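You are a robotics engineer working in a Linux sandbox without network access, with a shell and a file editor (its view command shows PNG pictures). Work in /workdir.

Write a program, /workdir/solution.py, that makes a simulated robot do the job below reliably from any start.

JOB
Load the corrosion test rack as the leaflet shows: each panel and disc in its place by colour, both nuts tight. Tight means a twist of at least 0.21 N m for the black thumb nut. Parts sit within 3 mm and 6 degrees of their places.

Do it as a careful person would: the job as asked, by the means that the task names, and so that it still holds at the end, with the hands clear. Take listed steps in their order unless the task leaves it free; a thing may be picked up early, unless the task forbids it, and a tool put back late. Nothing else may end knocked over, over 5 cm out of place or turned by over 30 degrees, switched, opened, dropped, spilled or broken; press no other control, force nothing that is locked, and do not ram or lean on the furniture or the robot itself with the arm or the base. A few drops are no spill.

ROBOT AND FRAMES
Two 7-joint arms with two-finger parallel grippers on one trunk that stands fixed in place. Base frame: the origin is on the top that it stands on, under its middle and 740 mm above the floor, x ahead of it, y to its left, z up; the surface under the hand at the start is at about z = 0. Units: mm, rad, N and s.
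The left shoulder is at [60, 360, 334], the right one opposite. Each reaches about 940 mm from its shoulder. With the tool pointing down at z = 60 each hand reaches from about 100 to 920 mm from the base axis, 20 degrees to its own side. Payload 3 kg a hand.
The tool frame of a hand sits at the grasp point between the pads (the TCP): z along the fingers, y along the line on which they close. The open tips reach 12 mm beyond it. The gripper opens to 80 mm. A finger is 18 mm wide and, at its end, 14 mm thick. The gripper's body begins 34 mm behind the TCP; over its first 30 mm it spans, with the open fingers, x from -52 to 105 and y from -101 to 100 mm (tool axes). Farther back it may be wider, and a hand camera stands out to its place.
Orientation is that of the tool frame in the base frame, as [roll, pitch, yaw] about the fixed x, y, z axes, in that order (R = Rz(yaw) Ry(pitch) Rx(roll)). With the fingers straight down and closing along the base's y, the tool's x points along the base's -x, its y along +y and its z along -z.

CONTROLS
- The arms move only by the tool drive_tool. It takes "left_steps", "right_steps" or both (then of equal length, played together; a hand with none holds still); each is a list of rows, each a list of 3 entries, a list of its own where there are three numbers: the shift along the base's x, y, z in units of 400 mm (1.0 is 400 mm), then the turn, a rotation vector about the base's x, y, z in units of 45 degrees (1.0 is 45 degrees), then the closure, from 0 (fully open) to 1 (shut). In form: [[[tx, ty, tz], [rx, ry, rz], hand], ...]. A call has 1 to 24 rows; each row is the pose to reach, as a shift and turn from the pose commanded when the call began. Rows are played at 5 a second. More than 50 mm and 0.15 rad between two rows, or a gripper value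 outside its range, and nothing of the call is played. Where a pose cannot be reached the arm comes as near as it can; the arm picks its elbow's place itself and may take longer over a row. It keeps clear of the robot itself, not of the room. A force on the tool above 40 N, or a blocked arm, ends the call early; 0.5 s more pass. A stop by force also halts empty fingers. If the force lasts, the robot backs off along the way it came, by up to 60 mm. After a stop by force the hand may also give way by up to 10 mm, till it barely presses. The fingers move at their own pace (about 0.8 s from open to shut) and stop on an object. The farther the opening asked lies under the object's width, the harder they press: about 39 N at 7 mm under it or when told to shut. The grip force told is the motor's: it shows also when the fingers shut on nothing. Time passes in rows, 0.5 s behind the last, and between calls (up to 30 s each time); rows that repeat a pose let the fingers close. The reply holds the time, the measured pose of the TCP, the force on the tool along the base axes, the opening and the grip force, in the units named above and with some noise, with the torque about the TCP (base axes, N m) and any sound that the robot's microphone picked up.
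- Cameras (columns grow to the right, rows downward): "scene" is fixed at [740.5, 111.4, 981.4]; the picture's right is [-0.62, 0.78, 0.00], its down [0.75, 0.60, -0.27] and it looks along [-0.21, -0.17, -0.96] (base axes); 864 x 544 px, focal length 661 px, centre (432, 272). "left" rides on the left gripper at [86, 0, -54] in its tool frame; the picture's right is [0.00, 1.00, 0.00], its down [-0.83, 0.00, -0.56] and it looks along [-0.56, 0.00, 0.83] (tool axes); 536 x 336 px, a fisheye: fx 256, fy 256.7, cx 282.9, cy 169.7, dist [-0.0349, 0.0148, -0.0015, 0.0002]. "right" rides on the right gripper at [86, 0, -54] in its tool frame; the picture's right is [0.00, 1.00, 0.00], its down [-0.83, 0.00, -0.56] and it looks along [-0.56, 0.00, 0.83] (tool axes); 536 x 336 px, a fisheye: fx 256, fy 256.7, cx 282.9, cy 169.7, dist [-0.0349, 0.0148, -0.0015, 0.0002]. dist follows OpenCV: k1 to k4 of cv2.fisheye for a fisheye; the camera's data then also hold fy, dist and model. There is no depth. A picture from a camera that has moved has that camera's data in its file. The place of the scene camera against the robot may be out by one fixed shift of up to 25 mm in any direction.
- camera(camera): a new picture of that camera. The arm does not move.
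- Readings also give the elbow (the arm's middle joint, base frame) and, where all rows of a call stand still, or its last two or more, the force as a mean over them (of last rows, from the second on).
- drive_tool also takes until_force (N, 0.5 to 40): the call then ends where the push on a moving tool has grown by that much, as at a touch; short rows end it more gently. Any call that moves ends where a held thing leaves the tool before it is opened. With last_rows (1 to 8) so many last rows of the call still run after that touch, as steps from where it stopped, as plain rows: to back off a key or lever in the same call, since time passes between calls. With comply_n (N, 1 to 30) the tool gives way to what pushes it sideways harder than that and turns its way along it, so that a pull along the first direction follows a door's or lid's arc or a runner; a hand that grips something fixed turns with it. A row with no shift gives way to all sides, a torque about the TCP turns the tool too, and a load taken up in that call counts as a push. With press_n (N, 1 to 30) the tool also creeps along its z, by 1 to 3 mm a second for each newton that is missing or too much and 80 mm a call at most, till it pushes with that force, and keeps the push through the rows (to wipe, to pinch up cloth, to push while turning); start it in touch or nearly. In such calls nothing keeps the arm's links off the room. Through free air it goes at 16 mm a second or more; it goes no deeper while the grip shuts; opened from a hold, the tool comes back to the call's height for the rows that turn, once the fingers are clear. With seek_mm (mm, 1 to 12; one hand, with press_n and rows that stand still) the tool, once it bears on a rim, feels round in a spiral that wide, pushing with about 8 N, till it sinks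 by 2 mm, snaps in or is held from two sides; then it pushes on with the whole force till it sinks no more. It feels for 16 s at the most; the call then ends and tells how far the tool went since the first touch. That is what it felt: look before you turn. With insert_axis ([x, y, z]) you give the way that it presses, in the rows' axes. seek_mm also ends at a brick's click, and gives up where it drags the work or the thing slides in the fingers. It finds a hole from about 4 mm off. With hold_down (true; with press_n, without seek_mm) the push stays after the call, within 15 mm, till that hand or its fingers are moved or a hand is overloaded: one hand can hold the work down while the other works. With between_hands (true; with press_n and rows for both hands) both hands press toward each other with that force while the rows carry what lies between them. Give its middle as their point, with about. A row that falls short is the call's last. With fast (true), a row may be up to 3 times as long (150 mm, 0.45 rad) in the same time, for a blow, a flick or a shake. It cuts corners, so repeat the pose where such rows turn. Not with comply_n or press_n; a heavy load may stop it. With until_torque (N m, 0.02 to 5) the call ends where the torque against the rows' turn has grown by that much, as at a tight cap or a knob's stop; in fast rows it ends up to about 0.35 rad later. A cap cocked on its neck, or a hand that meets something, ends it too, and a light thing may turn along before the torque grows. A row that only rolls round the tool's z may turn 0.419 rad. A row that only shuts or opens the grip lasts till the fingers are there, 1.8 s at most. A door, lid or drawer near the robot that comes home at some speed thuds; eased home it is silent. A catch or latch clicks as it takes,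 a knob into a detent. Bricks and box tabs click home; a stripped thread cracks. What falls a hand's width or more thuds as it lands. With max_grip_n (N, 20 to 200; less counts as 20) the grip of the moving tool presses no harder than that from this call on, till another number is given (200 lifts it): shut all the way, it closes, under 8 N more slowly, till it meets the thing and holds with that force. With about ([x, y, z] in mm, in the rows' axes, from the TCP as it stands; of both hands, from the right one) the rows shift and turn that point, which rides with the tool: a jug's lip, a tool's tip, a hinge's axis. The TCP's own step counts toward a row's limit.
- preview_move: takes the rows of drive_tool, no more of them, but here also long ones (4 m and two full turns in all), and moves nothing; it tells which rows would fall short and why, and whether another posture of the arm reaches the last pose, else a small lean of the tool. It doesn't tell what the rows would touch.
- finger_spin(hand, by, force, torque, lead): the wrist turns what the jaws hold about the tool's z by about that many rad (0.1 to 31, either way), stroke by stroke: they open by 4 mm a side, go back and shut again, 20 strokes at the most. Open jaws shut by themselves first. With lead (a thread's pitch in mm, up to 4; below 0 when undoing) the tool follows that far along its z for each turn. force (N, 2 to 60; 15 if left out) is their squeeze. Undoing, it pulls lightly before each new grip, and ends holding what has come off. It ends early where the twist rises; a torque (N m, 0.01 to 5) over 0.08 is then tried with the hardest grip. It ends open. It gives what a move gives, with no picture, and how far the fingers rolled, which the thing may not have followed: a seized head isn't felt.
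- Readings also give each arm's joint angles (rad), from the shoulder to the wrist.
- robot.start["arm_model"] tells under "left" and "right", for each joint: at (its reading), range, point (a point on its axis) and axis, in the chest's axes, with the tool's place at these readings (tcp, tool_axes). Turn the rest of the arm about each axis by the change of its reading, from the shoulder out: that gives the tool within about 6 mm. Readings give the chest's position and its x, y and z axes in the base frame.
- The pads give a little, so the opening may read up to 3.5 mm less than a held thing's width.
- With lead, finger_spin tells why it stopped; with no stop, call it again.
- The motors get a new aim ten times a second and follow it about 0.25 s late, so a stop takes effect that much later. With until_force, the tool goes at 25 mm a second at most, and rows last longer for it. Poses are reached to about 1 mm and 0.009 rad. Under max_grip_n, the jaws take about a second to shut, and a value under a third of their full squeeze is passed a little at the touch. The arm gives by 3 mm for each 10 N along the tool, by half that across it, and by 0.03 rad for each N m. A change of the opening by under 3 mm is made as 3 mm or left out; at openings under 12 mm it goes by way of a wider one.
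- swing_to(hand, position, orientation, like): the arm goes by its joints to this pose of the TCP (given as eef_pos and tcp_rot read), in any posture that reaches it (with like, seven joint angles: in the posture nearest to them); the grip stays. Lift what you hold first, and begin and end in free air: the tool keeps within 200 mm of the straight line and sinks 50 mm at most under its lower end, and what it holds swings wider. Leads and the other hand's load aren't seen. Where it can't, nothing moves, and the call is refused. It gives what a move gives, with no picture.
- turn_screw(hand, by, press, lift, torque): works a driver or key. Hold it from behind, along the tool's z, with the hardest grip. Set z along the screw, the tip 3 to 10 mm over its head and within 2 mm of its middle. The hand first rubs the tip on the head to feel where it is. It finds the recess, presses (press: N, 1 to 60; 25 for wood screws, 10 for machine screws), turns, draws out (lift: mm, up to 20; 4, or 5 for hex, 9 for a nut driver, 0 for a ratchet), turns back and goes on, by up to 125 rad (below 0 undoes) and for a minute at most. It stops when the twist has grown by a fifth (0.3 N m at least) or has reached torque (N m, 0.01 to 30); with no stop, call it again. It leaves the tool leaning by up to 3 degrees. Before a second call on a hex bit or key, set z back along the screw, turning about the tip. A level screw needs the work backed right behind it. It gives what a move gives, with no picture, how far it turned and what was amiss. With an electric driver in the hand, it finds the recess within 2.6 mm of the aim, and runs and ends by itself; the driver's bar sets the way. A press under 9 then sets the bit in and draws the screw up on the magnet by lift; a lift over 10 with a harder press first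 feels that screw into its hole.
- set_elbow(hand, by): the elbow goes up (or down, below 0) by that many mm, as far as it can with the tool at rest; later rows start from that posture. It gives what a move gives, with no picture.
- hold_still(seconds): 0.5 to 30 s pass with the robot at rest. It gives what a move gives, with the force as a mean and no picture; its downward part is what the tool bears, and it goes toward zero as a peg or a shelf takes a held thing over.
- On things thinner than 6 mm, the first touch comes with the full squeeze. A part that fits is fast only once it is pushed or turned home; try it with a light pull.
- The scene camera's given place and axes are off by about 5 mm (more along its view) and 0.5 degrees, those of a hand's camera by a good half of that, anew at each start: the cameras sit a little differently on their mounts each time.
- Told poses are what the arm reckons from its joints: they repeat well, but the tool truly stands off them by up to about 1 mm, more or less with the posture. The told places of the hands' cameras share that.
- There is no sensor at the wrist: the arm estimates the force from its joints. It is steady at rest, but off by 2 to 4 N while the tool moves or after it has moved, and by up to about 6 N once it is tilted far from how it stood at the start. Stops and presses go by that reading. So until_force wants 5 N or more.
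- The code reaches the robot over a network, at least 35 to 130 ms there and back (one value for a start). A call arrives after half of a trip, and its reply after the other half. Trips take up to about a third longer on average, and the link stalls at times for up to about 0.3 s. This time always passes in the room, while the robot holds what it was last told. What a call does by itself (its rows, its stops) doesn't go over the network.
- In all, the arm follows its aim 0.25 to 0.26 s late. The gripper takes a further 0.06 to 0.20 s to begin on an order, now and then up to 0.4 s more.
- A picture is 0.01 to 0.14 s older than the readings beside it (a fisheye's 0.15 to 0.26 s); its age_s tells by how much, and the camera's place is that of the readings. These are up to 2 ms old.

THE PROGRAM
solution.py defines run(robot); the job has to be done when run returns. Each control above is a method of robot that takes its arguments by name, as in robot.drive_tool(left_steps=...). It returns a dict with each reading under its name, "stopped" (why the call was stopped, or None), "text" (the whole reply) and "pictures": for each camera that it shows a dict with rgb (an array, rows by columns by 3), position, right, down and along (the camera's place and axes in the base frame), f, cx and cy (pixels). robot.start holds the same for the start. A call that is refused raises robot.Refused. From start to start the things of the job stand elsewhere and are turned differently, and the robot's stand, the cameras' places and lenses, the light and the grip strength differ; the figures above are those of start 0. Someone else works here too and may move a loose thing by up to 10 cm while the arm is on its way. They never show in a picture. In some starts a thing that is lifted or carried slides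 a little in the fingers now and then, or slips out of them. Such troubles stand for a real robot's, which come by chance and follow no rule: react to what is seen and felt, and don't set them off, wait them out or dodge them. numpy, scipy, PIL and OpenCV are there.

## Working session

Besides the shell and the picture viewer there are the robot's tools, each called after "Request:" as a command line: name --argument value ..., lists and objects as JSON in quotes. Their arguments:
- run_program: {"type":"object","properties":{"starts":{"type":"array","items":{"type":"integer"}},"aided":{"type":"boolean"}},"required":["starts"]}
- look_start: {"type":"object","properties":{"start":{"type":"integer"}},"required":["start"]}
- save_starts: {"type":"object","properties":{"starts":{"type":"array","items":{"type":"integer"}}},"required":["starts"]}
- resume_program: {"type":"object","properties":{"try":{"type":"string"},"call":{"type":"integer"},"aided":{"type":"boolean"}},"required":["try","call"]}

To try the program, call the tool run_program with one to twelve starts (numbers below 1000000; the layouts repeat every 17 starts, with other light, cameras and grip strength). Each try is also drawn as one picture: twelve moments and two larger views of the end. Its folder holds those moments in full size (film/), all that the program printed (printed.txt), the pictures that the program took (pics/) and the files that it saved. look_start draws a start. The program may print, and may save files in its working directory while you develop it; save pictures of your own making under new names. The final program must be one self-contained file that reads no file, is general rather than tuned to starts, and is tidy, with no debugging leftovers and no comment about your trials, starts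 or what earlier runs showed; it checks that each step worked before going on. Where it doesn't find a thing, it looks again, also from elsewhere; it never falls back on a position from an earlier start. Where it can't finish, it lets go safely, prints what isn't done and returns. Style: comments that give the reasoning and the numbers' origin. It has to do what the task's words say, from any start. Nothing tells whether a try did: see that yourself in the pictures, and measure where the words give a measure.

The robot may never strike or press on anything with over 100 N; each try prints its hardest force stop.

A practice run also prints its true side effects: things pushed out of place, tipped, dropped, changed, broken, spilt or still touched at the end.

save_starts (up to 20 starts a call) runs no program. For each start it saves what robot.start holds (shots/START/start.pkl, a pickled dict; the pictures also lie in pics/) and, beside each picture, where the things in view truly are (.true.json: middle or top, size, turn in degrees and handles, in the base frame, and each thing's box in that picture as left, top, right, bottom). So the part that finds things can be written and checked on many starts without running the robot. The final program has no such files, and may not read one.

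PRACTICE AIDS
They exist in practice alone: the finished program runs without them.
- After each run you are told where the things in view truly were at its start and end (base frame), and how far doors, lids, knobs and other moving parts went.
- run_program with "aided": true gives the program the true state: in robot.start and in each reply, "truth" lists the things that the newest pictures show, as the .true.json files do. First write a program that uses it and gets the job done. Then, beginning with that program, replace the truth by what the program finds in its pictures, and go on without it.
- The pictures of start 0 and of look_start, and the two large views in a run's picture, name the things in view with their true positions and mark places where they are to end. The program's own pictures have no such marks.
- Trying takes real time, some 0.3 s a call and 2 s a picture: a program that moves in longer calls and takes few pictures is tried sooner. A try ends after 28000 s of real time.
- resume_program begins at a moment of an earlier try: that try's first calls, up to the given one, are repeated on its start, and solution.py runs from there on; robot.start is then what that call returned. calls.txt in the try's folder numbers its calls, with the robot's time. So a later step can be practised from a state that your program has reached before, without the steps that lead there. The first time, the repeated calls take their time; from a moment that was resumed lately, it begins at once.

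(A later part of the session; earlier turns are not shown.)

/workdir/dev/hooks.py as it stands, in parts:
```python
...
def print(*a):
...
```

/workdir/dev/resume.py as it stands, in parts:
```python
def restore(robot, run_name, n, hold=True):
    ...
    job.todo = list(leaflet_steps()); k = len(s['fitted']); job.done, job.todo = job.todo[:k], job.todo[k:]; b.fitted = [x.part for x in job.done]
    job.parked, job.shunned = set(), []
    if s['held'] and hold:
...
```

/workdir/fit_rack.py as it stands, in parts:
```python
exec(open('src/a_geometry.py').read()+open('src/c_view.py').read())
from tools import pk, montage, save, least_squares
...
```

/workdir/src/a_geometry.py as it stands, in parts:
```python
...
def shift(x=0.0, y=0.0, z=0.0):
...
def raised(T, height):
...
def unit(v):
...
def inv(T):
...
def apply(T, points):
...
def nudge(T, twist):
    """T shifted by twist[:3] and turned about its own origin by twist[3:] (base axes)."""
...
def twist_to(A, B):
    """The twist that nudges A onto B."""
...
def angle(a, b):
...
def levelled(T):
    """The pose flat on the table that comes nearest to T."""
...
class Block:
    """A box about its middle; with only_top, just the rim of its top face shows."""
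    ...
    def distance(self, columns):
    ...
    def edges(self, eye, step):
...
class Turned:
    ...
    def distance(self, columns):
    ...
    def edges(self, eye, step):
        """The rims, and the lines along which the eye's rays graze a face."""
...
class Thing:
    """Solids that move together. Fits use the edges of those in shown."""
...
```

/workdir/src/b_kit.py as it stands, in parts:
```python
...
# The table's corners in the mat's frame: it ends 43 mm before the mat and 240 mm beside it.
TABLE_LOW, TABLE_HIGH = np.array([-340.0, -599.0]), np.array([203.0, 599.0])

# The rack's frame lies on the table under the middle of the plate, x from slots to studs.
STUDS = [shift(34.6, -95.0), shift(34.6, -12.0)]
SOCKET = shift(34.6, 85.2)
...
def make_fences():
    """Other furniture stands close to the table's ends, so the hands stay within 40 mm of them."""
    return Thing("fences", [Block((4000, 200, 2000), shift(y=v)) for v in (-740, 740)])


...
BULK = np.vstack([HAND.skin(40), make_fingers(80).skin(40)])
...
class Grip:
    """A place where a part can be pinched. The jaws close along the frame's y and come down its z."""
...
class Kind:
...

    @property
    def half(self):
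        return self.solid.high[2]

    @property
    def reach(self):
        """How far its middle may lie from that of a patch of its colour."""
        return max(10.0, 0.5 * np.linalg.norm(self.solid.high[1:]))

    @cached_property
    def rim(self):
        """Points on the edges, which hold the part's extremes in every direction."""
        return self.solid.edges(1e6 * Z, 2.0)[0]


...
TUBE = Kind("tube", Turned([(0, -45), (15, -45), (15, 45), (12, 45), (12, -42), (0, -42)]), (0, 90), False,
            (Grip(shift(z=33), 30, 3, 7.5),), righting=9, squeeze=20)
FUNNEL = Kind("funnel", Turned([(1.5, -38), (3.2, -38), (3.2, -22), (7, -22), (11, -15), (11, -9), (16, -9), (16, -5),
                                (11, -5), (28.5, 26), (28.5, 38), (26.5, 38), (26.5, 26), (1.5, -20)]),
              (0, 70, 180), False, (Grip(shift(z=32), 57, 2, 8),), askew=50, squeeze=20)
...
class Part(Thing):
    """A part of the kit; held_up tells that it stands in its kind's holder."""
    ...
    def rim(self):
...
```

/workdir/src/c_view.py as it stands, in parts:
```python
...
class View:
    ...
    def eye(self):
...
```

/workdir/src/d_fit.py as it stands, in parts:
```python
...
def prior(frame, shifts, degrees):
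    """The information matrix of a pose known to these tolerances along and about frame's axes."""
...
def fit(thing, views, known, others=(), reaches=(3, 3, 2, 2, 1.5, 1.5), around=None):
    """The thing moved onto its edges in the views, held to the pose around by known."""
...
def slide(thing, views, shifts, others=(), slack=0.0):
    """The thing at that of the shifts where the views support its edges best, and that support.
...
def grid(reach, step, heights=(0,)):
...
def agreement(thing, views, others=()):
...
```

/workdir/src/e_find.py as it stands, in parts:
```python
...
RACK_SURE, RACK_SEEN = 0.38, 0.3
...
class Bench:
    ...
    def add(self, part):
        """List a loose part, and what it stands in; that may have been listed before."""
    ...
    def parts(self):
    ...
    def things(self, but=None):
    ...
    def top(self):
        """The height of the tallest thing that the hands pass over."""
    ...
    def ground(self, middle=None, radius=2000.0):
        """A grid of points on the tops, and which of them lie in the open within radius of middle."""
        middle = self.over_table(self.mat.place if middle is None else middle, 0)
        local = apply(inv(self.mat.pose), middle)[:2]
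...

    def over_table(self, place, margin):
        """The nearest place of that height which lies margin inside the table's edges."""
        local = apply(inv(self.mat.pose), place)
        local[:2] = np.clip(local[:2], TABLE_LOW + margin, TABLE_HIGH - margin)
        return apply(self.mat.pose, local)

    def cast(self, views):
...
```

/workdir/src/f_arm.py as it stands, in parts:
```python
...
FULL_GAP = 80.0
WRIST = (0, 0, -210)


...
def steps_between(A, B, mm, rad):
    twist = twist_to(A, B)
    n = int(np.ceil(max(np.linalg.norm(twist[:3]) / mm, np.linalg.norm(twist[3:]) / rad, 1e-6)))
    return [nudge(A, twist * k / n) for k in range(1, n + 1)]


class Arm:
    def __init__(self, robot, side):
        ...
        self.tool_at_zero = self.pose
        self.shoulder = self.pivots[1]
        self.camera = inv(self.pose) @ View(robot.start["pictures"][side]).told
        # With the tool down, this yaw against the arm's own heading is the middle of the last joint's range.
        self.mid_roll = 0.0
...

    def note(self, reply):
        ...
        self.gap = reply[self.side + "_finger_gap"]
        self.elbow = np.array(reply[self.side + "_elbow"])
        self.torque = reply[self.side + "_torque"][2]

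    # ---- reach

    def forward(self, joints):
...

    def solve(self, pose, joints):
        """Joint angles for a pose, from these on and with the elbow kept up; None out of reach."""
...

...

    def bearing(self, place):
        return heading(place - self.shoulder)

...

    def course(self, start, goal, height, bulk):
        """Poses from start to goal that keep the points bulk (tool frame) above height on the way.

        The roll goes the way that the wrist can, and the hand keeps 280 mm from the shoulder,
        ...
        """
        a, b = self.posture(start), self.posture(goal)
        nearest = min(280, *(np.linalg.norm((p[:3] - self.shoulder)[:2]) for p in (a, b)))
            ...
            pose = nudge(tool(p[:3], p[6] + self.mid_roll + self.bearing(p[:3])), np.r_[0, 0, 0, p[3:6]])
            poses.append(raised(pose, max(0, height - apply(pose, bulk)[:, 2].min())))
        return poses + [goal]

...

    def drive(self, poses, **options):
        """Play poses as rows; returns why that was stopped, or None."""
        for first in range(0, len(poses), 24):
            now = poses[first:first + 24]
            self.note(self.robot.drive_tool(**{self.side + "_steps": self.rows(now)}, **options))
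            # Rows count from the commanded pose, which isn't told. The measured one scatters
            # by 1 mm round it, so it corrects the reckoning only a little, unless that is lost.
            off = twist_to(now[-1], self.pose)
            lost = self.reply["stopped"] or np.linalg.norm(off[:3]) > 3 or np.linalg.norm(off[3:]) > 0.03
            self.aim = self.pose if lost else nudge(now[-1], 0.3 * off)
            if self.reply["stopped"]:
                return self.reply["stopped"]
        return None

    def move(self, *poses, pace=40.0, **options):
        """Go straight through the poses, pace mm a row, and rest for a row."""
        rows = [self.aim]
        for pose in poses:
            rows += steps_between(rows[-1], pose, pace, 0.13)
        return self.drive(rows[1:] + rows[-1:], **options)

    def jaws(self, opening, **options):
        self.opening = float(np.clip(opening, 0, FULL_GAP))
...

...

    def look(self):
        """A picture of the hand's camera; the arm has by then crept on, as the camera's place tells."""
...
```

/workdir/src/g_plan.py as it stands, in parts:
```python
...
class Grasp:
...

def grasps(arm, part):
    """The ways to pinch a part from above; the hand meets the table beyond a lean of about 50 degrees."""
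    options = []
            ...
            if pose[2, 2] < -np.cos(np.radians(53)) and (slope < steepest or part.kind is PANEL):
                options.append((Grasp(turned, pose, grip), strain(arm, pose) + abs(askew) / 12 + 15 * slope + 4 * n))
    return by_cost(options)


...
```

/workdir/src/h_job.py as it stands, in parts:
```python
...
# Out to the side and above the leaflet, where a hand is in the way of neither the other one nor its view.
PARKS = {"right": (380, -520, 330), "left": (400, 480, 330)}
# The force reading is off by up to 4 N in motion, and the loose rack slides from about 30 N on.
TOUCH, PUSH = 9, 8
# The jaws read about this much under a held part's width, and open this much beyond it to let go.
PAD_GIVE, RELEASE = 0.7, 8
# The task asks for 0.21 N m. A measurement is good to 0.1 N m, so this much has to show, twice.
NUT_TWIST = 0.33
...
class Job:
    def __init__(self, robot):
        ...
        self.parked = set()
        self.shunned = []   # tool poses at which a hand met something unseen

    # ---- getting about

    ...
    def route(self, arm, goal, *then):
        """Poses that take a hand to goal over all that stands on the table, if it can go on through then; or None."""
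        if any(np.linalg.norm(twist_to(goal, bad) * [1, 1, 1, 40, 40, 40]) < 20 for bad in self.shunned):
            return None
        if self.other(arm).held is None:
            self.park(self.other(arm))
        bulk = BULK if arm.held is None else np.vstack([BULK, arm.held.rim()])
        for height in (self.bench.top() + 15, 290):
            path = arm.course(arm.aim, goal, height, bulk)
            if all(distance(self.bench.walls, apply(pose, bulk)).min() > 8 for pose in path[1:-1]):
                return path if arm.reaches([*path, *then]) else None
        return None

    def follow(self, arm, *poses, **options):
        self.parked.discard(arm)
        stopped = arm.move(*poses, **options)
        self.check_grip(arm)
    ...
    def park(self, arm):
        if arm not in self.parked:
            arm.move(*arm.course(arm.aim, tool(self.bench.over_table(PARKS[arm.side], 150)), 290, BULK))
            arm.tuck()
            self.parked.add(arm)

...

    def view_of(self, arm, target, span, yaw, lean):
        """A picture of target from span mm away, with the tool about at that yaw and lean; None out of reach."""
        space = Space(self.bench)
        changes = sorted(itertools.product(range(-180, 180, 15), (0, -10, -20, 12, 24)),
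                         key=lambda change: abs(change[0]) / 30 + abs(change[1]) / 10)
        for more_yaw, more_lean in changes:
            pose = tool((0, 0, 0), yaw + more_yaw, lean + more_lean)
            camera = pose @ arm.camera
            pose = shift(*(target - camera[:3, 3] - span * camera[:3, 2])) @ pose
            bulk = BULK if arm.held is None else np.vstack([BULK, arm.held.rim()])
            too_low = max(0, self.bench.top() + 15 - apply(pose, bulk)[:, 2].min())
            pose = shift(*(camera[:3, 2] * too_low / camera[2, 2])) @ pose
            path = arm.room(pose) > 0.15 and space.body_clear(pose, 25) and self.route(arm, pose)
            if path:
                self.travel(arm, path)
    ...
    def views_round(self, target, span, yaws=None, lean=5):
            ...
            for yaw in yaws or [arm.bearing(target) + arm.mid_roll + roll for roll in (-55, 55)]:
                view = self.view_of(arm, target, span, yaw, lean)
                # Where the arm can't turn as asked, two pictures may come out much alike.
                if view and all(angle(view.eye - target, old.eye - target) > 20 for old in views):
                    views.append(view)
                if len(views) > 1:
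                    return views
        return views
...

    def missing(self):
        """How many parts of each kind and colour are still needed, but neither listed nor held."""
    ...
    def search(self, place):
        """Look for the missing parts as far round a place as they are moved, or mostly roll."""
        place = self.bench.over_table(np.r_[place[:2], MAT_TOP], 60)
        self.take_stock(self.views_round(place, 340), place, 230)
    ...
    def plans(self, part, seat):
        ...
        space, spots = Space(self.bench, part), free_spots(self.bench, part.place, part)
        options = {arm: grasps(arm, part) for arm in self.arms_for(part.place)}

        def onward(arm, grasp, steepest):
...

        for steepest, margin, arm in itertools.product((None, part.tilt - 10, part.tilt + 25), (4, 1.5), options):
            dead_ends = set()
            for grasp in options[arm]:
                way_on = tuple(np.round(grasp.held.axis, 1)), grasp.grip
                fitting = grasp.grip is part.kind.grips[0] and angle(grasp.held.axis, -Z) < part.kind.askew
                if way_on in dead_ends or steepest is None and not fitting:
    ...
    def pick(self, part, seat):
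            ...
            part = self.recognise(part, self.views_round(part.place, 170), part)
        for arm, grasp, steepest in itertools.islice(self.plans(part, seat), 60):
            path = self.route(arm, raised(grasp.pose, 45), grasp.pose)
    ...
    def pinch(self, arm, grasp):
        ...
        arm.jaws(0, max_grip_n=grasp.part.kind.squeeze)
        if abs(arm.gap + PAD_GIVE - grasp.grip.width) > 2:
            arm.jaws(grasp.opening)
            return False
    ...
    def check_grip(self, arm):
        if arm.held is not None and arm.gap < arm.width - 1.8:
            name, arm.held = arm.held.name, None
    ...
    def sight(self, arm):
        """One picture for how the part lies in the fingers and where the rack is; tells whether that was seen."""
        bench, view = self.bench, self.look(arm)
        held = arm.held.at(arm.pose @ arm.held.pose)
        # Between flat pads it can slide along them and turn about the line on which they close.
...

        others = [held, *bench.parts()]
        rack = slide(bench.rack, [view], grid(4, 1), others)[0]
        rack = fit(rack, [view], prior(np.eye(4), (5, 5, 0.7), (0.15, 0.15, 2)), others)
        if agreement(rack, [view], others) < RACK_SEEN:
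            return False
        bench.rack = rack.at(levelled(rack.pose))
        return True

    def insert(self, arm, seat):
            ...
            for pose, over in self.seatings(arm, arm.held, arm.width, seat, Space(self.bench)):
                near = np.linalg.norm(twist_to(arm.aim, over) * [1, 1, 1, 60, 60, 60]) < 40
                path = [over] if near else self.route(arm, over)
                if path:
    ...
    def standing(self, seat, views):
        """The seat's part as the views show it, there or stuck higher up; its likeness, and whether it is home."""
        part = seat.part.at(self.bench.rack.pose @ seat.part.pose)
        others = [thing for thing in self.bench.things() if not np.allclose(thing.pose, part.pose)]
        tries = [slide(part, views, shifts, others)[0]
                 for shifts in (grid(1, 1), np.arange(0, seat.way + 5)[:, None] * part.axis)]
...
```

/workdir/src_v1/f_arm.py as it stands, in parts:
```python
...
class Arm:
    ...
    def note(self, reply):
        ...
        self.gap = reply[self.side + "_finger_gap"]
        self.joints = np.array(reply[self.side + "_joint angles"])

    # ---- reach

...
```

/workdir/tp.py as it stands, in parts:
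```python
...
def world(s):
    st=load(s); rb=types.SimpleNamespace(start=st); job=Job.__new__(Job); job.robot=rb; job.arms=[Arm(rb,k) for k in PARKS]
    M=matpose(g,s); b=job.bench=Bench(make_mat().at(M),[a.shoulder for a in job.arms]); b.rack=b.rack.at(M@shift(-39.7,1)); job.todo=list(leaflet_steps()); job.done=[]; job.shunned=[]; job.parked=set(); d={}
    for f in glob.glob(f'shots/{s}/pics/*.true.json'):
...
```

```bash
cd /workdir; python3 - <<'EOF'
import re
def sub(path, old, new, count=1):
    s=open(path).read(); assert old in s, (path, old); open(path,'w').write(s.replace(old,new,count))
A='src/f_arm.py'
sub(A,'''        self.elbow = np.array(reply[self.side + "_elbow"])
''','''        self.joints = np.array(reply[self.side + "_joint angles"])
        self.elbow = np.array(reply[self.side + "_elbow"])
''')
sub(A,'''        self.shoulder = self.pivots[1]
''','''        self.shoulder = self.pivots[1]
        self.other_shoulder = self.shoulder * [1, -1, 1]
''')
s=open(A).read()
a=s.index('    def solve(self'); b=s.index('    def bearing(')
s=s[:a]+'''    def solve(self, pose):
        """The joint angles for a pose in the plain posture, with the elbow up; None out of reach."""
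        joints, scale = self.zero.copy(), np.array([1, 1, 1, 300, 300, 300.0])
        here, there = self.posture(self.tool_at_zero), self.posture(pose)
        joints[6] += np.radians(there[6] - here[6]) * self.axes[6, 2]
        joints[0] += np.radians(self.bearing(there[:3]) - self.bearing(here[:3])) * self.axes[0, 2]
        for _ in range(25):
            T, J = self.forward(joints)
            miss, J = twist_to(T, pose) * scale, J * scale[:, None]
            if np.linalg.norm(miss) < 1.0:
                return joints
            back = J.T @ inv(J @ J.T + 100 * np.eye(6))
            elbow_up = -0.3 * joints * np.eye(7)[2]
            step = back @ (miss - J @ elbow_up) + elbow_up
            joints = joints + step * min(1, 0.5 / np.abs(step).max())
            joints[3] = max(joints[3], STRETCHED)
        return None

    def room(self, pose):
        """How far (rad) the nearest joint is from its limit at a pose; the elbow also from being stretched."""
        # The robot keeps the wrist this far from its own shoulder, and from the other arm's upright part.
        wrist = apply(pose, WRIST)
        crowded = np.linalg.norm(wrist - self.shoulder) < 285 or np.linalg.norm((wrist - self.other_shoulder)[:2]) < 220
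        joints = None if crowded else self.solve(pose)
        if joints is None:
            return -1.0
        return min((joints - self.limits[:, 0]).min(), (self.limits[:, 1] - joints).min(), joints[3] - STRETCHED)

'''+s[b:]
s=s.replace('''WRIST = (0, 0, -210)
''','''WRIST = (0, 0, -210)    # in the tool's frame
STRETCHED = 0.6         # the elbow's angle from which bending it less gains hardly any reach
''')
s=s.replace('''            off = twist_to(now[-1], self.pose)
            lost = self.reply["stopped"] or np.linalg.norm(off[:3]) > 3 or np.linalg.norm(off[3:]) > 0.03
            self.aim = self.pose if lost else nudge(now[-1], 0.3 * off)
            if self.reply["stopped"]:
                return self.reply["stopped"]
        return None
''','''            off = twist_to(now[-1], self.pose)
            stopped = bool(self.reply["stopped"]) or "out of reach" in self.reply["text"]
            lost = np.linalg.norm(off[:3]) > 3 or np.linalg.norm(off[3:]) > 0.03
            self.aim = self.pose if stopped or lost else nudge(now[-1], 0.3 * off)
            if stopped or np.linalg.norm(off[:3]) > 9 or np.linalg.norm(off[3:]) > 0.05:
                return True
        return False
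''').replace('"""Play poses as rows; returns why that was stopped, or None."""','"""Play poses as rows, and tell whether the hand was stopped short."""')
s=s.replace('''    def look(self):''','''    @property
    def wound(self):
        """Whether the arm has twisted itself, as it does where the tool comes into line with the forearm."""
        return abs(self.joints[4]) > 1.7 or abs(self.joints[2]) > 1.3

    def swing(self, pose):
        """Go to a pose by the joints and end in the plain posture, if the robot finds a way."""
        with suppress(self.robot.Refused):
            self.note(self.robot.swing_to(hand=self.side, position=pose[:3, 3].tolist(), like=self.solve(pose).tolist(),
                                          orientation=Rotation.from_matrix(pose[:3, :3]).as_euler("xyz").tolist()))
            self.aim = self.pose

    def look(self):''')
open(A,'w').write(s)

K='src/b_kit.py'
sub(K,'''TABLE_LOW, TABLE_HIGH = np.array([-340.0, -599.0]), np.array([203.0, 599.0])
''','''TABLE_LOW, TABLE_HIGH = np.array([-340.0, -599.0]), np.array([203.0, 599.0])
# Other furniture stands near the table's ends, an open door 100 mm from the right one. The hands stay between these.
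FENCES = np.array([-640.0, 800.0])
''')
sub(K,'''    """Other furniture stands close to the table's ends, so the hands stay within 40 mm of them."""
    return Thing("fences", [Block((4000, 200, 2000), shift(y=v)) for v in (-740, 740)])''','''    return Thing("fences", [Block((4000, 200, 2000), shift(y=v)) for v in FENCES + [-100, 100]])''')
sub(K,'''(Grip(shift(z=33), 30, 3, 7.5),), righting=9, squeeze=20)''','''(Grip(shift(z=33), 30, 3, 7.5),), askew=40, righting=9, squeeze=20)''')

F='src/e_find.py'
sub(F,'''    def over_table(self, place, margin):
        """The nearest place of that height which lies margin inside the table's edges."""
        local = apply(inv(self.mat.pose), place)
        local[:2] = np.clip(local[:2], TABLE_LOW + margin, TABLE_HIGH - margin)
        return apply(self.mat.pose, local)
''','''    def within(self, place, margin, low=TABLE_LOW, high=TABLE_HIGH):
        """The nearest place of that height which lies margin inside two corners, given in the mat's frame."""
        local = apply(inv(self.mat.pose), place)
        local[:2] = np.clip(local[:2], np.add(low, margin), np.subtract(high, margin))
        return apply(self.mat.pose, local)
''')
sub(F,'self.over_table(','self.within(')

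J='src/h_job.py'
sub(J,'"left": (400, 480, 330)}','"left": (380, 600, 330)}')
sub(J,'''# The jaws read about this much under a held part's width, and open this much beyond it to let go.
PAD_GIVE, RELEASE = 0.7, 8
''','''# The jaws open this much beyond a part's width to let go of it.
RELEASE = 8
''')
sub(J,'''        self.shunned = []   # tool poses at which a hand met something unseen
''','''        self.shunned = []   # tool poses at which a hand met something unseen
        self.denied = []    # places of the wrist to which the robot has found no way since the last move
''')
sub(J,'''        if any(np.linalg.norm(twist_to(goal, bad) * [1, 1, 1, 40, 40, 40]) < 20 for bad in self.shunned):
            return None
        if self.other(arm).held is None:
            self.park(self.other(arm))
        bulk = BULK if arm.held is None else np.vstack([BULK, arm.held.rim()])
        for height in (self.bench.top() + 15, 290):
            path = arm.course(arm.aim, goal, height, bulk)
            if all(distance(self.bench.walls, apply(pose, bulk)).min() > 8 for pose in path[1:-1]):
                return path if arm.reaches([*path, *then]) else None
        return None

    def follow(self, arm, *poses, **options):
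        self.parked.discard(arm)
''','''        wrist = apply(goal, WRIST)
        if (any(np.linalg.norm(twist_to(goal, bad) * [1, 1, 1, 40, 40, 40]) < 20 for bad in self.shunned)
                or sum(who is arm and np.linalg.norm(wrist - place) < 20 for who, place in self.denied) > 3):
            return None
        if self.other(arm).held is None:
            self.park(self.other(arm))
        self.unwind(arm)
        for height in (self.bench.top() + 15, 290):
            path = arm.course(arm.aim, goal, height, arm.bulk)
            if all(distance(self.bench.walls, apply(pose, arm.bulk)).min() > 8 for pose in path[1:-1]):
                if arm.reaches([*path, *then]):
                    return path
                self.denied.append((arm, wrist))
                break
        return None

    def unwind(self, arm):
        """Bring a twisted arm back into its plain posture, high over the table: it may sink by 50 mm in that."""
        if arm.wound:
            arm.move(raised(arm.aim, max(0, self.bench.top() + 90 - apply(arm.aim, arm.bulk)[:, 2].min())))
            out = unit(self.bench.within(arm.aim[:3, 3], 0, (50, -400), (200, 400)) - arm.shoulder)
            place = np.r_[arm.shoulder[:2] + 500 * unit(out[:2]), 380]
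            arm.swing(tool(place, arm.bearing(place) + arm.mid_roll))
            self.parked.discard(arm)
            self.check_grip(arm)

    def follow(self, arm, *poses, **options):
        self.parked.discard(arm)
        self.denied = []
''')
sub(J,'''            arm.move(*arm.course(arm.aim, tool(self.bench.over_table(PARKS[arm.side], 150)), 290, BULK))
''','''            self.unwind(arm)
            place = self.bench.within(PARKS[arm.side], 190, (-np.inf, FENCES[0]), (np.inf, FENCES[1]))
            arm.move(*arm.course(arm.aim, tool(place), 290, BULK))
''')
sub(J,'self.bench.over_table(np.r_','self.bench.within(np.r_')
sub(J,'''        changes = sorted(itertools.product(range(-180, 180, 15), (0, -10, -20, 12, 24)),
                         key=lambda change: abs(change[0]) / 30 + abs(change[1]) / 10)
        for more_yaw, more_lean in changes:
            pose = tool((0, 0, 0), yaw + more_yaw, lean + more_lean)
            camera = pose @ arm.camera
            pose = shift(*(target - camera[:3, 3] - span * camera[:3, 2])) @ pose
            bulk = BULK if arm.held is None else np.vstack([BULK, arm.held.rim()])
            too_low = max(0, self.bench.top() + 15 - apply(pose, bulk)[:, 2].min())
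''','''        changes = sorted(itertools.product(range(-180, 180, 15), (0, -10, -20, 12, 24), (0, 80)),
                         key=lambda change: np.abs(change) @ [1 / 30, 1 / 10, 1 / 40])
        for more_yaw, more_lean, more_span in changes:
            pose = tool((0, 0, 0), yaw + more_yaw, lean + more_lean)
            camera = pose @ arm.camera
            pose = shift(*(target - camera[:3, 3] - (span + more_span) * camera[:3, 2])) @ pose
            too_low = max(0, self.bench.top() + 15 - apply(pose, arm.bulk)[:, 2].min())
''')
sub(J,'''    def view_of(self, arm, target, span, yaw, lean):
        """A picture of target from span mm away, with the tool about at that yaw and lean; None out of reach."""
''','''    def view_of(self, arm, target, span, yaw, lean, unlike=()):
        """A picture of target from span mm away, with the tool about at that yaw and lean; None out of reach.

        It is taken from another side than the views in unlike.
        """
''')
sub(J,'''            path = arm.room(pose) > 0.15 and space.body_clear(pose, 25) and self.route(arm, pose)
''','''            new = all(angle((pose @ arm.camera)[:3, 3] - target, view.eye - target) > 25 for view in unlike)
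            path = new and arm.room(pose) > 0.15 and space.body_clear(pose, 25) and self.route(arm, pose)
''')
sub(J,'''                view = self.view_of(arm, target, span, yaw, lean)
                # Where the arm can't turn as asked, two pictures may come out much alike.
                if view and all(angle(view.eye - target, old.eye - target) > 20 for old in views):
                    views.append(view)
                if len(views) > 1:
''','''                view = self.view_of(arm, target, span, yaw, lean, views)
                if not view:
                    break
                views.append(view)
                if len(views) > 1:
''')
sub(J,'''        if abs(arm.gap + PAD_GIVE - grasp.grip.width) > 2:
''','''        # The pads give by up to 3.5 mm, and shut on nothing the jaws read 0.
        if not max(grasp.grip.width - 4.5, 1.5) < arm.gap < grasp.grip.width + 1.3:
''')
sub(J,'arm.gap < arm.width - 1.8:','arm.gap < max(arm.width - 3, arm.width / 2):')
sub(J,'''        others = [held, *bench.parts()]
        rack = slide(bench.rack, [view], grid(4, 1), others)[0]
        rack = fit(rack, [view], prior(np.eye(4), (5, 5, 0.7), (0.15, 0.15, 2)), others)
        if agreement(rack, [view], others) < RACK_SEEN:
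            return False
        bench.rack = rack.at(levelled(rack.pose))
        return True
''','''        return self.track_rack([view], held)
''')
sub(J,'bench, view = self.bench, self.look(arm)\n','view = self.look(arm)\n')
sub(J,'''    def missing(self):''','''    def track_rack(self, views, *hiding):
        """Follow the rack, which slides by some millimetres as parts go in; tells whether the views show it."""
        others = [*hiding, *self.bench.parts()]
        rack = slide(self.bench.rack, views, grid(7, 1), others)[0]
        rack = fit(rack, views, prior(np.eye(4), (5, 5, 0.7), (0.15, 0.15, 2)), others)
        if agreement(rack, views, others) < RACK_SEEN:
            return False
        self.bench.rack = rack.at(levelled(rack.pose))
        return True

    def missing(self):''')
sub(J,'''        part = seat.part.at(self.bench.rack.pose @ seat.part.pose)
        others = [thing for thing in self.bench.things() if not np.allclose(thing.pose, part.pose)]
''','''        self.track_rack(views, seat.part.at(self.bench.rack.pose @ seat.part.pose))
        part = seat.part.at(self.bench.rack.pose @ seat.part.pose)
        others = [thing for thing in self.bench.things() if not np.allclose(thing.pose, part.pose)]
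''')
sub(J,'''                near = np.linalg.norm(twist_to(arm.aim, over) * [1, 1, 1, 60, 60, 60]) < 40
''','''                near = np.linalg.norm(twist_to(arm.aim, over) * [1, 1, 1, 60, 60, 60]) < 40 and not arm.wound
''')
sub(A,'''    # ---- reach
''','''    @property
    def bulk(self):
        """Points on the hand and on what it holds, in the tool's frame."""
        return BULK if self.held is None else np.vstack([BULK, self.held.rim()])

    # ---- reach
''')
sub(A,'''    def course(self, start, goal, height, bulk):
        """Poses from start to goal that keep the points bulk (tool frame) above height on the way.
''','''    def course(self, goal, height):
        """Poses from here to goal that keep the hand and what it holds above height on the way.
''')
sub(A,'a, b = self.posture(start), self.posture(goal)','a, b = self.posture(self.aim), self.posture(goal)')
sub(A,'height - apply(pose, bulk)[:, 2].min()','height - self.lowest(pose)')
sub(A,'''    # ---- reach
''','''    def lowest(self, pose):
        return apply(pose, self.bulk)[:, 2].min()

    # ---- reach
''')
sub(J,'arm.course(arm.aim, goal, height, arm.bulk)','arm.course(goal, height)')
sub(J,'arm.course(arm.aim, tool(place), 290, BULK)','arm.course(tool(place), 290)')
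sub(J,'apply(arm.aim, arm.bulk)[:, 2].min()','arm.lowest(arm.aim)')
sub(J,'apply(pose, arm.bulk)[:, 2].min())','arm.lowest(pose))')
sub(J,'itertools.islice(self.plans(part, seat), 60)','self.plans(part, seat)')
sub('dev/resume.py','job.parked, job.shunned = set(), []','job.parked, job.shunned, job.denied = set(), [], []')
sub('tp.py','job.shunned=[];','job.shunned=[]; job.denied=[];')
EOF
grep -n "stopped" src/h_job.py; ./build.sh; cat > t11.py <<'EOF'
from tp import *
job=world(1); R,L=job.arms
for yaw in range(0,360,45): print(yaw, [round(R.room(tool(p,yaw)),2) for p in ((280,340,86),(800,-300,60),(850,-360,60),(700,100,86))])
b=job.bench
seats=job.todo; b.loose=[]; b.fitted=[s.part for s in seats[:-2]]
for pl in ((264,357),(240,380),(210,350),(270,300)):
  for kind,z,seat in ((TUBE,53,seats[-2]),(FUNNEL,47,seats[-1])):
    p=Part(kind,'white',shift(*pl,z)); b.loose=[p]; t=time.time(); r=list(itertools.islice(job.plans(p,seat),40)); print(pl,[tag(p,x,0) for x in r[::8]],round(time.time()-t))
EOF
python3 t11.py
```

```text
79:        stopped = arm.move(*poses, **options)
81:        if stopped:
83:            raise Mishap(f"the {arm.side} hand was stopped on its way")
333:        stopped = (arm.move(raised(grasp.pose, 22), pace=25)
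335:        if stopped and arm.pose[2, 3] > grasp.pose[2, 3] + 2.5:
464:            stopped = arm.move(at(entry), pace=pace, until_force=force)
466:            return stopped
501:            while arm.reply["stopped"] or 0 < len(twists) < 3 or len(twists) < 9 and max(twists, default=0) > 0.15:
0 [np.float64(0.78), np.float64(0.71), np.float64(0.27), np.float64(0.32)]
45 [np.float64(0.78), np.float64(0.71), np.float64(0.27), np.float64(0.32)]
90 [np.float64(0.78), np.float64(0.71), np.float64(0.27), np.float64(0.32)]
135 [np.float64(0.78), np.float64(0.71), np.float64(0.28), np.float64(0.32)]
180 [np.float64(0.78), np.float64(0.62), np.float64(0.28), np.float64(0.32)]
225 [np.float64(0.78), np.float64(-0.17), np.float64(-0.3), np.float64(0.32)]
270 [np.float64(0.23), np.float64(0.39), np.float64(0.28), np.float64(-0.13)]
315 [np.float64(-0.0), np.float64(0.71), np.float64(0.27), np.float64(0.32)]
(264, 357) ['tu:l38', 'tu:l38', 'tu:r8', 'tu:r15', 'tu:r23'] 1
(264, 357) ['fu:l38', 'fu:l45', 'fu:l45', 'fu:l45', 'fu:r8'] 1
(240, 380) ['tu:r15', 'tu:r30', 'tu:r22', 'tu:r15', 'tu:r15'] 2
(240, 380) ['fu:l45', 'fu:l45', 'fu:r23', 'fu:r38', 'fu:r30'] 2
(210, 350) ['tu:r23', 'tu:r38', 'tu:r23', 'tu:r38', 'tu:r38'] 3
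(210, 350) ['fu:r30', 'fu:r45', 'fu:r38', 'fu:r30', 'fu:r30'] 2
(270, 300) ['tu:l30', 'tu:l37', 'tu:l38', 'tu:r8', 'tu:r15'] 1
(270, 300) ['fu:l30', 'fu:l37', 'fu:l45', 'fu:l45', 'fu:l38'] 1
```

```bash
cd /workdir; cat > ed.py <<'EOF'
A='src/f_arm.py'; K='src/b_kit.py'; F='src/e_find.py'; J='src/h_job.py'; P='src/g_plan.py'; V='src/c_view.py'; G='src/a_geometry.py'; D='src/d_fit.py'
def sub(path, old, new, count=1):
    s=open(path).read(); assert old in s, (path, old); open(path,'w').write(s.replace(old,new,count))
def between(path, a, b, new):
    s=open(path).read(); i=s.index(a); j=s.index(b,i); open(path,'w').write(s[:i]+new+s[j:])
EOF
python3 - <<'EOF'
from ed import *
between(A,'    def drive(self','    def jaws(','''    def drive(self, poses, **options):
        """Play up to 24 poses as rows, and tell whether the hand was stopped short."""
        self.note(self.robot.drive_tool(**{self.side + "_steps": self.rows(poses)}, **options))
        stopped = bool(self.reply["stopped"]) or "out of reach" in self.reply["text"]
        # Rows count from the commanded pose, which isn't told. The measured one scatters
        # by 1 mm round it, so it corrects the reckoning only a little, unless that is lost.
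        off = twist_to(poses[-1], self.pose)
        lost = stopped or np.linalg.norm(off[:3]) > 3 or np.linalg.norm(off[3:]) > 0.03
        self.aim = self.pose if lost else nudge(poses[-1], 0.3 * off)
        return stopped

    def move(self, *poses, pace=40.0, **options):
        """Go straight through the poses, pace mm a row, and rest for a row; tells whether that was stopped."""
        rows = [row for A, B in zip([self.aim, *poses], poses) for row in steps_between(A, B, pace, 0.13)]
        if len(rows) < 24:
            return self.drive(rows + rows[-1:], **options)
        return self.drive(rows[:23], **options) or self.move(*rows[23:], pace=pace + 0.1, **options)

''')
sub(A,'''    n = int(np.ceil(max(np.linalg.norm(twist[:3]) / mm, np.linalg.norm(twist[3:]) / rad, 1e-6)))''','''    n = 1 + int(0.999 * max(np.linalg.norm(twist[:3]) / mm, np.linalg.norm(twist[3:]) / rad))''')
sub(A,'pace=pace + 0.1','pace=pace')
sub(P,'''def grasps(arm, part):
    """The ways to pinch a part from above; the hand meets the table beyond a lean of about 50 degrees."""''','''def grasps(arms, part):
    """(arm, grasp) for the ways to pinch a part from above, other things being equal with the first of the arms.

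    The hand meets the table beyond a lean of about 50 degrees.
    """''')
sub(P,'''                options.append((Grasp(turned, pose, grip), strain(arm, pose) + abs(askew) / 12 + 15 * slope + 4 * n))
''','''                options += [((arm, Grasp(turned, pose, grip)), strain(arm, pose) + abs(askew) / 12 + 15 * slope + 4 * n + 2 * k)
                            for k, arm in enumerate(arms)]
''')
sub(J,'''        options = {arm: grasps(arm, part) for arm in self.arms_for(part.place)}
''','''        options = grasps(self.arms_for(part.place), part)
''')
sub(J,'''        for steepest, margin, arm in itertools.product((None, part.tilt - 10, part.tilt + 25), (4, 1.5), options):
            dead_ends = set()
            for grasp in options[arm]:
                way_on = tuple(np.round(grasp.held.axis, 1)), grasp.grip
''','''        for steepest, margin in itertools.product((None, part.tilt - 10, part.tilt + 25), (4, 1.5)):
            dead_ends = set()
            for arm, grasp in options:
                way_on = arm, tuple(np.round(grasp.held.axis, 1)), grasp.grip
''')
EOF
./build.sh dev/log.py dev/hooks.py; python3 t11.py | tail -8; (timeout 500 python3 tp.py 0 1 3 5 > o1.txt 2>&1 &  timeout 500 python3 tp.py 13 14 15 16 > o2.txt 2>&1; wait); cat o1.txt o2.txt
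```

```text
(264, 357) ['tu:r8', 'tu:r8', 'tu:l38', 'tu:r15', 'tu:r30'] 1
(264, 357) ['fu:r8', 'fu:r8', 'fu:r23', 'fu:r15', 'fu:l45'] 1
(240, 380) ['tu:r15', 'tu:r30', 'tu:r22', 'tu:r15', 'tu:r15'] 2
(240, 380) ['fu:r15', 'fu:l45', 'fu:l45', 'fu:r22', 'fu:l45'] 2
(210, 350) ['tu:r23', 'tu:r38', 'tu:r23', 'tu:r38', 'tu:r38'] 3
(210, 350) ['fu:r30', 'fu:r45', 'fu:r38', 'fu:r30', 'fu:r30'] 2
(270, 300) ['tu:r8', 'tu:r8', 'tu:r8', 'tu:r15', 'tu:l38'] 1
(270, 300) ['fu:r8', 'fu:r8', 'fu:r8', 'fu:r15', 'fu:l38'] 1
0 pa:l0 pa:l0 pa:l0 pa:l0 di:r0 di:r0 sp:r0 sp:r0 di:r0 di:r0 sp:r0 sp:r0 di:r0 di:r0 sp:r0 sp:r37S80 nu:l0 nu:l0 tu:l37S80 fu:l0
1 pa:r0 pa:r0 pa:r0 pa:r8 di:r0 di:r0 sp:r0 sp:r0 di:r0 di:r0 sp:r0 sp:r0 di:r0 di:r0 sp:r0 sp:r0 nu:l0 nu:l0 tu:NONE fu:l8
3 pa:l0 pa:l0 pa:l0 pa:l0 di:r0 di:r0 sp:r0 sp:r0 di:r0 di:r0 sp:r0 sp:r0 di:r0 di:r8 sp:r0 sp:r0 nu:r0 nu:r0 tu:l37S80 fu:l0
5 pa:r0 pa:r0 pa:r0 pa:r8 di:r0 di:r0 sp:r0 sp:r0 di:r0 di:r0 sp:l0 sp:r0 di:r0 di:r0 sp:l0 sp:r0 nu:l0 nu:l0 tu:l45S80 fu:l8
13 pa:l0 pa:l0 pa:l0 pa:l0 di:r0 di:r0 sp:r0 sp:r0 di:r0 di:r0 sp:r0 sp:r0 di:r0 di:r0 sp:r0 sp:r8 nu:l0 nu:l0 tu:l22S80 fu:l0
14 pa:r8 pa:l0 pa:r0 pa:r0 di:r0 di:r0 sp:r0 sp:r0 di:r0 di:r0 sp:r0 sp:r0 di:r0 di:r0 sp:r0 sp:l15S80 nu:l0 nu:l0 tu:NONE fu:l0
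15 pa:l0 pa:l0 pa:l0 pa:l0 di:r0 di:r0 sp:r0 sp:r0 di:r0 di:r0 sp:r0 sp:r0 di:r0 di:r8 sp:r0 sp:r38S80 nu:r0 nu:r0 tu:l30S80 fu:l0
16 pa:r8 pa:l0 pa:r0 pa:r0 di:r0 di:r0 sp:r0 sp:r0 di:r0 di:r0 sp:r0 sp:r0 di:r0 di:r0 sp:r0 sp:NONE nu:l0 nu:l0 tu:l37S80 fu:l0
```

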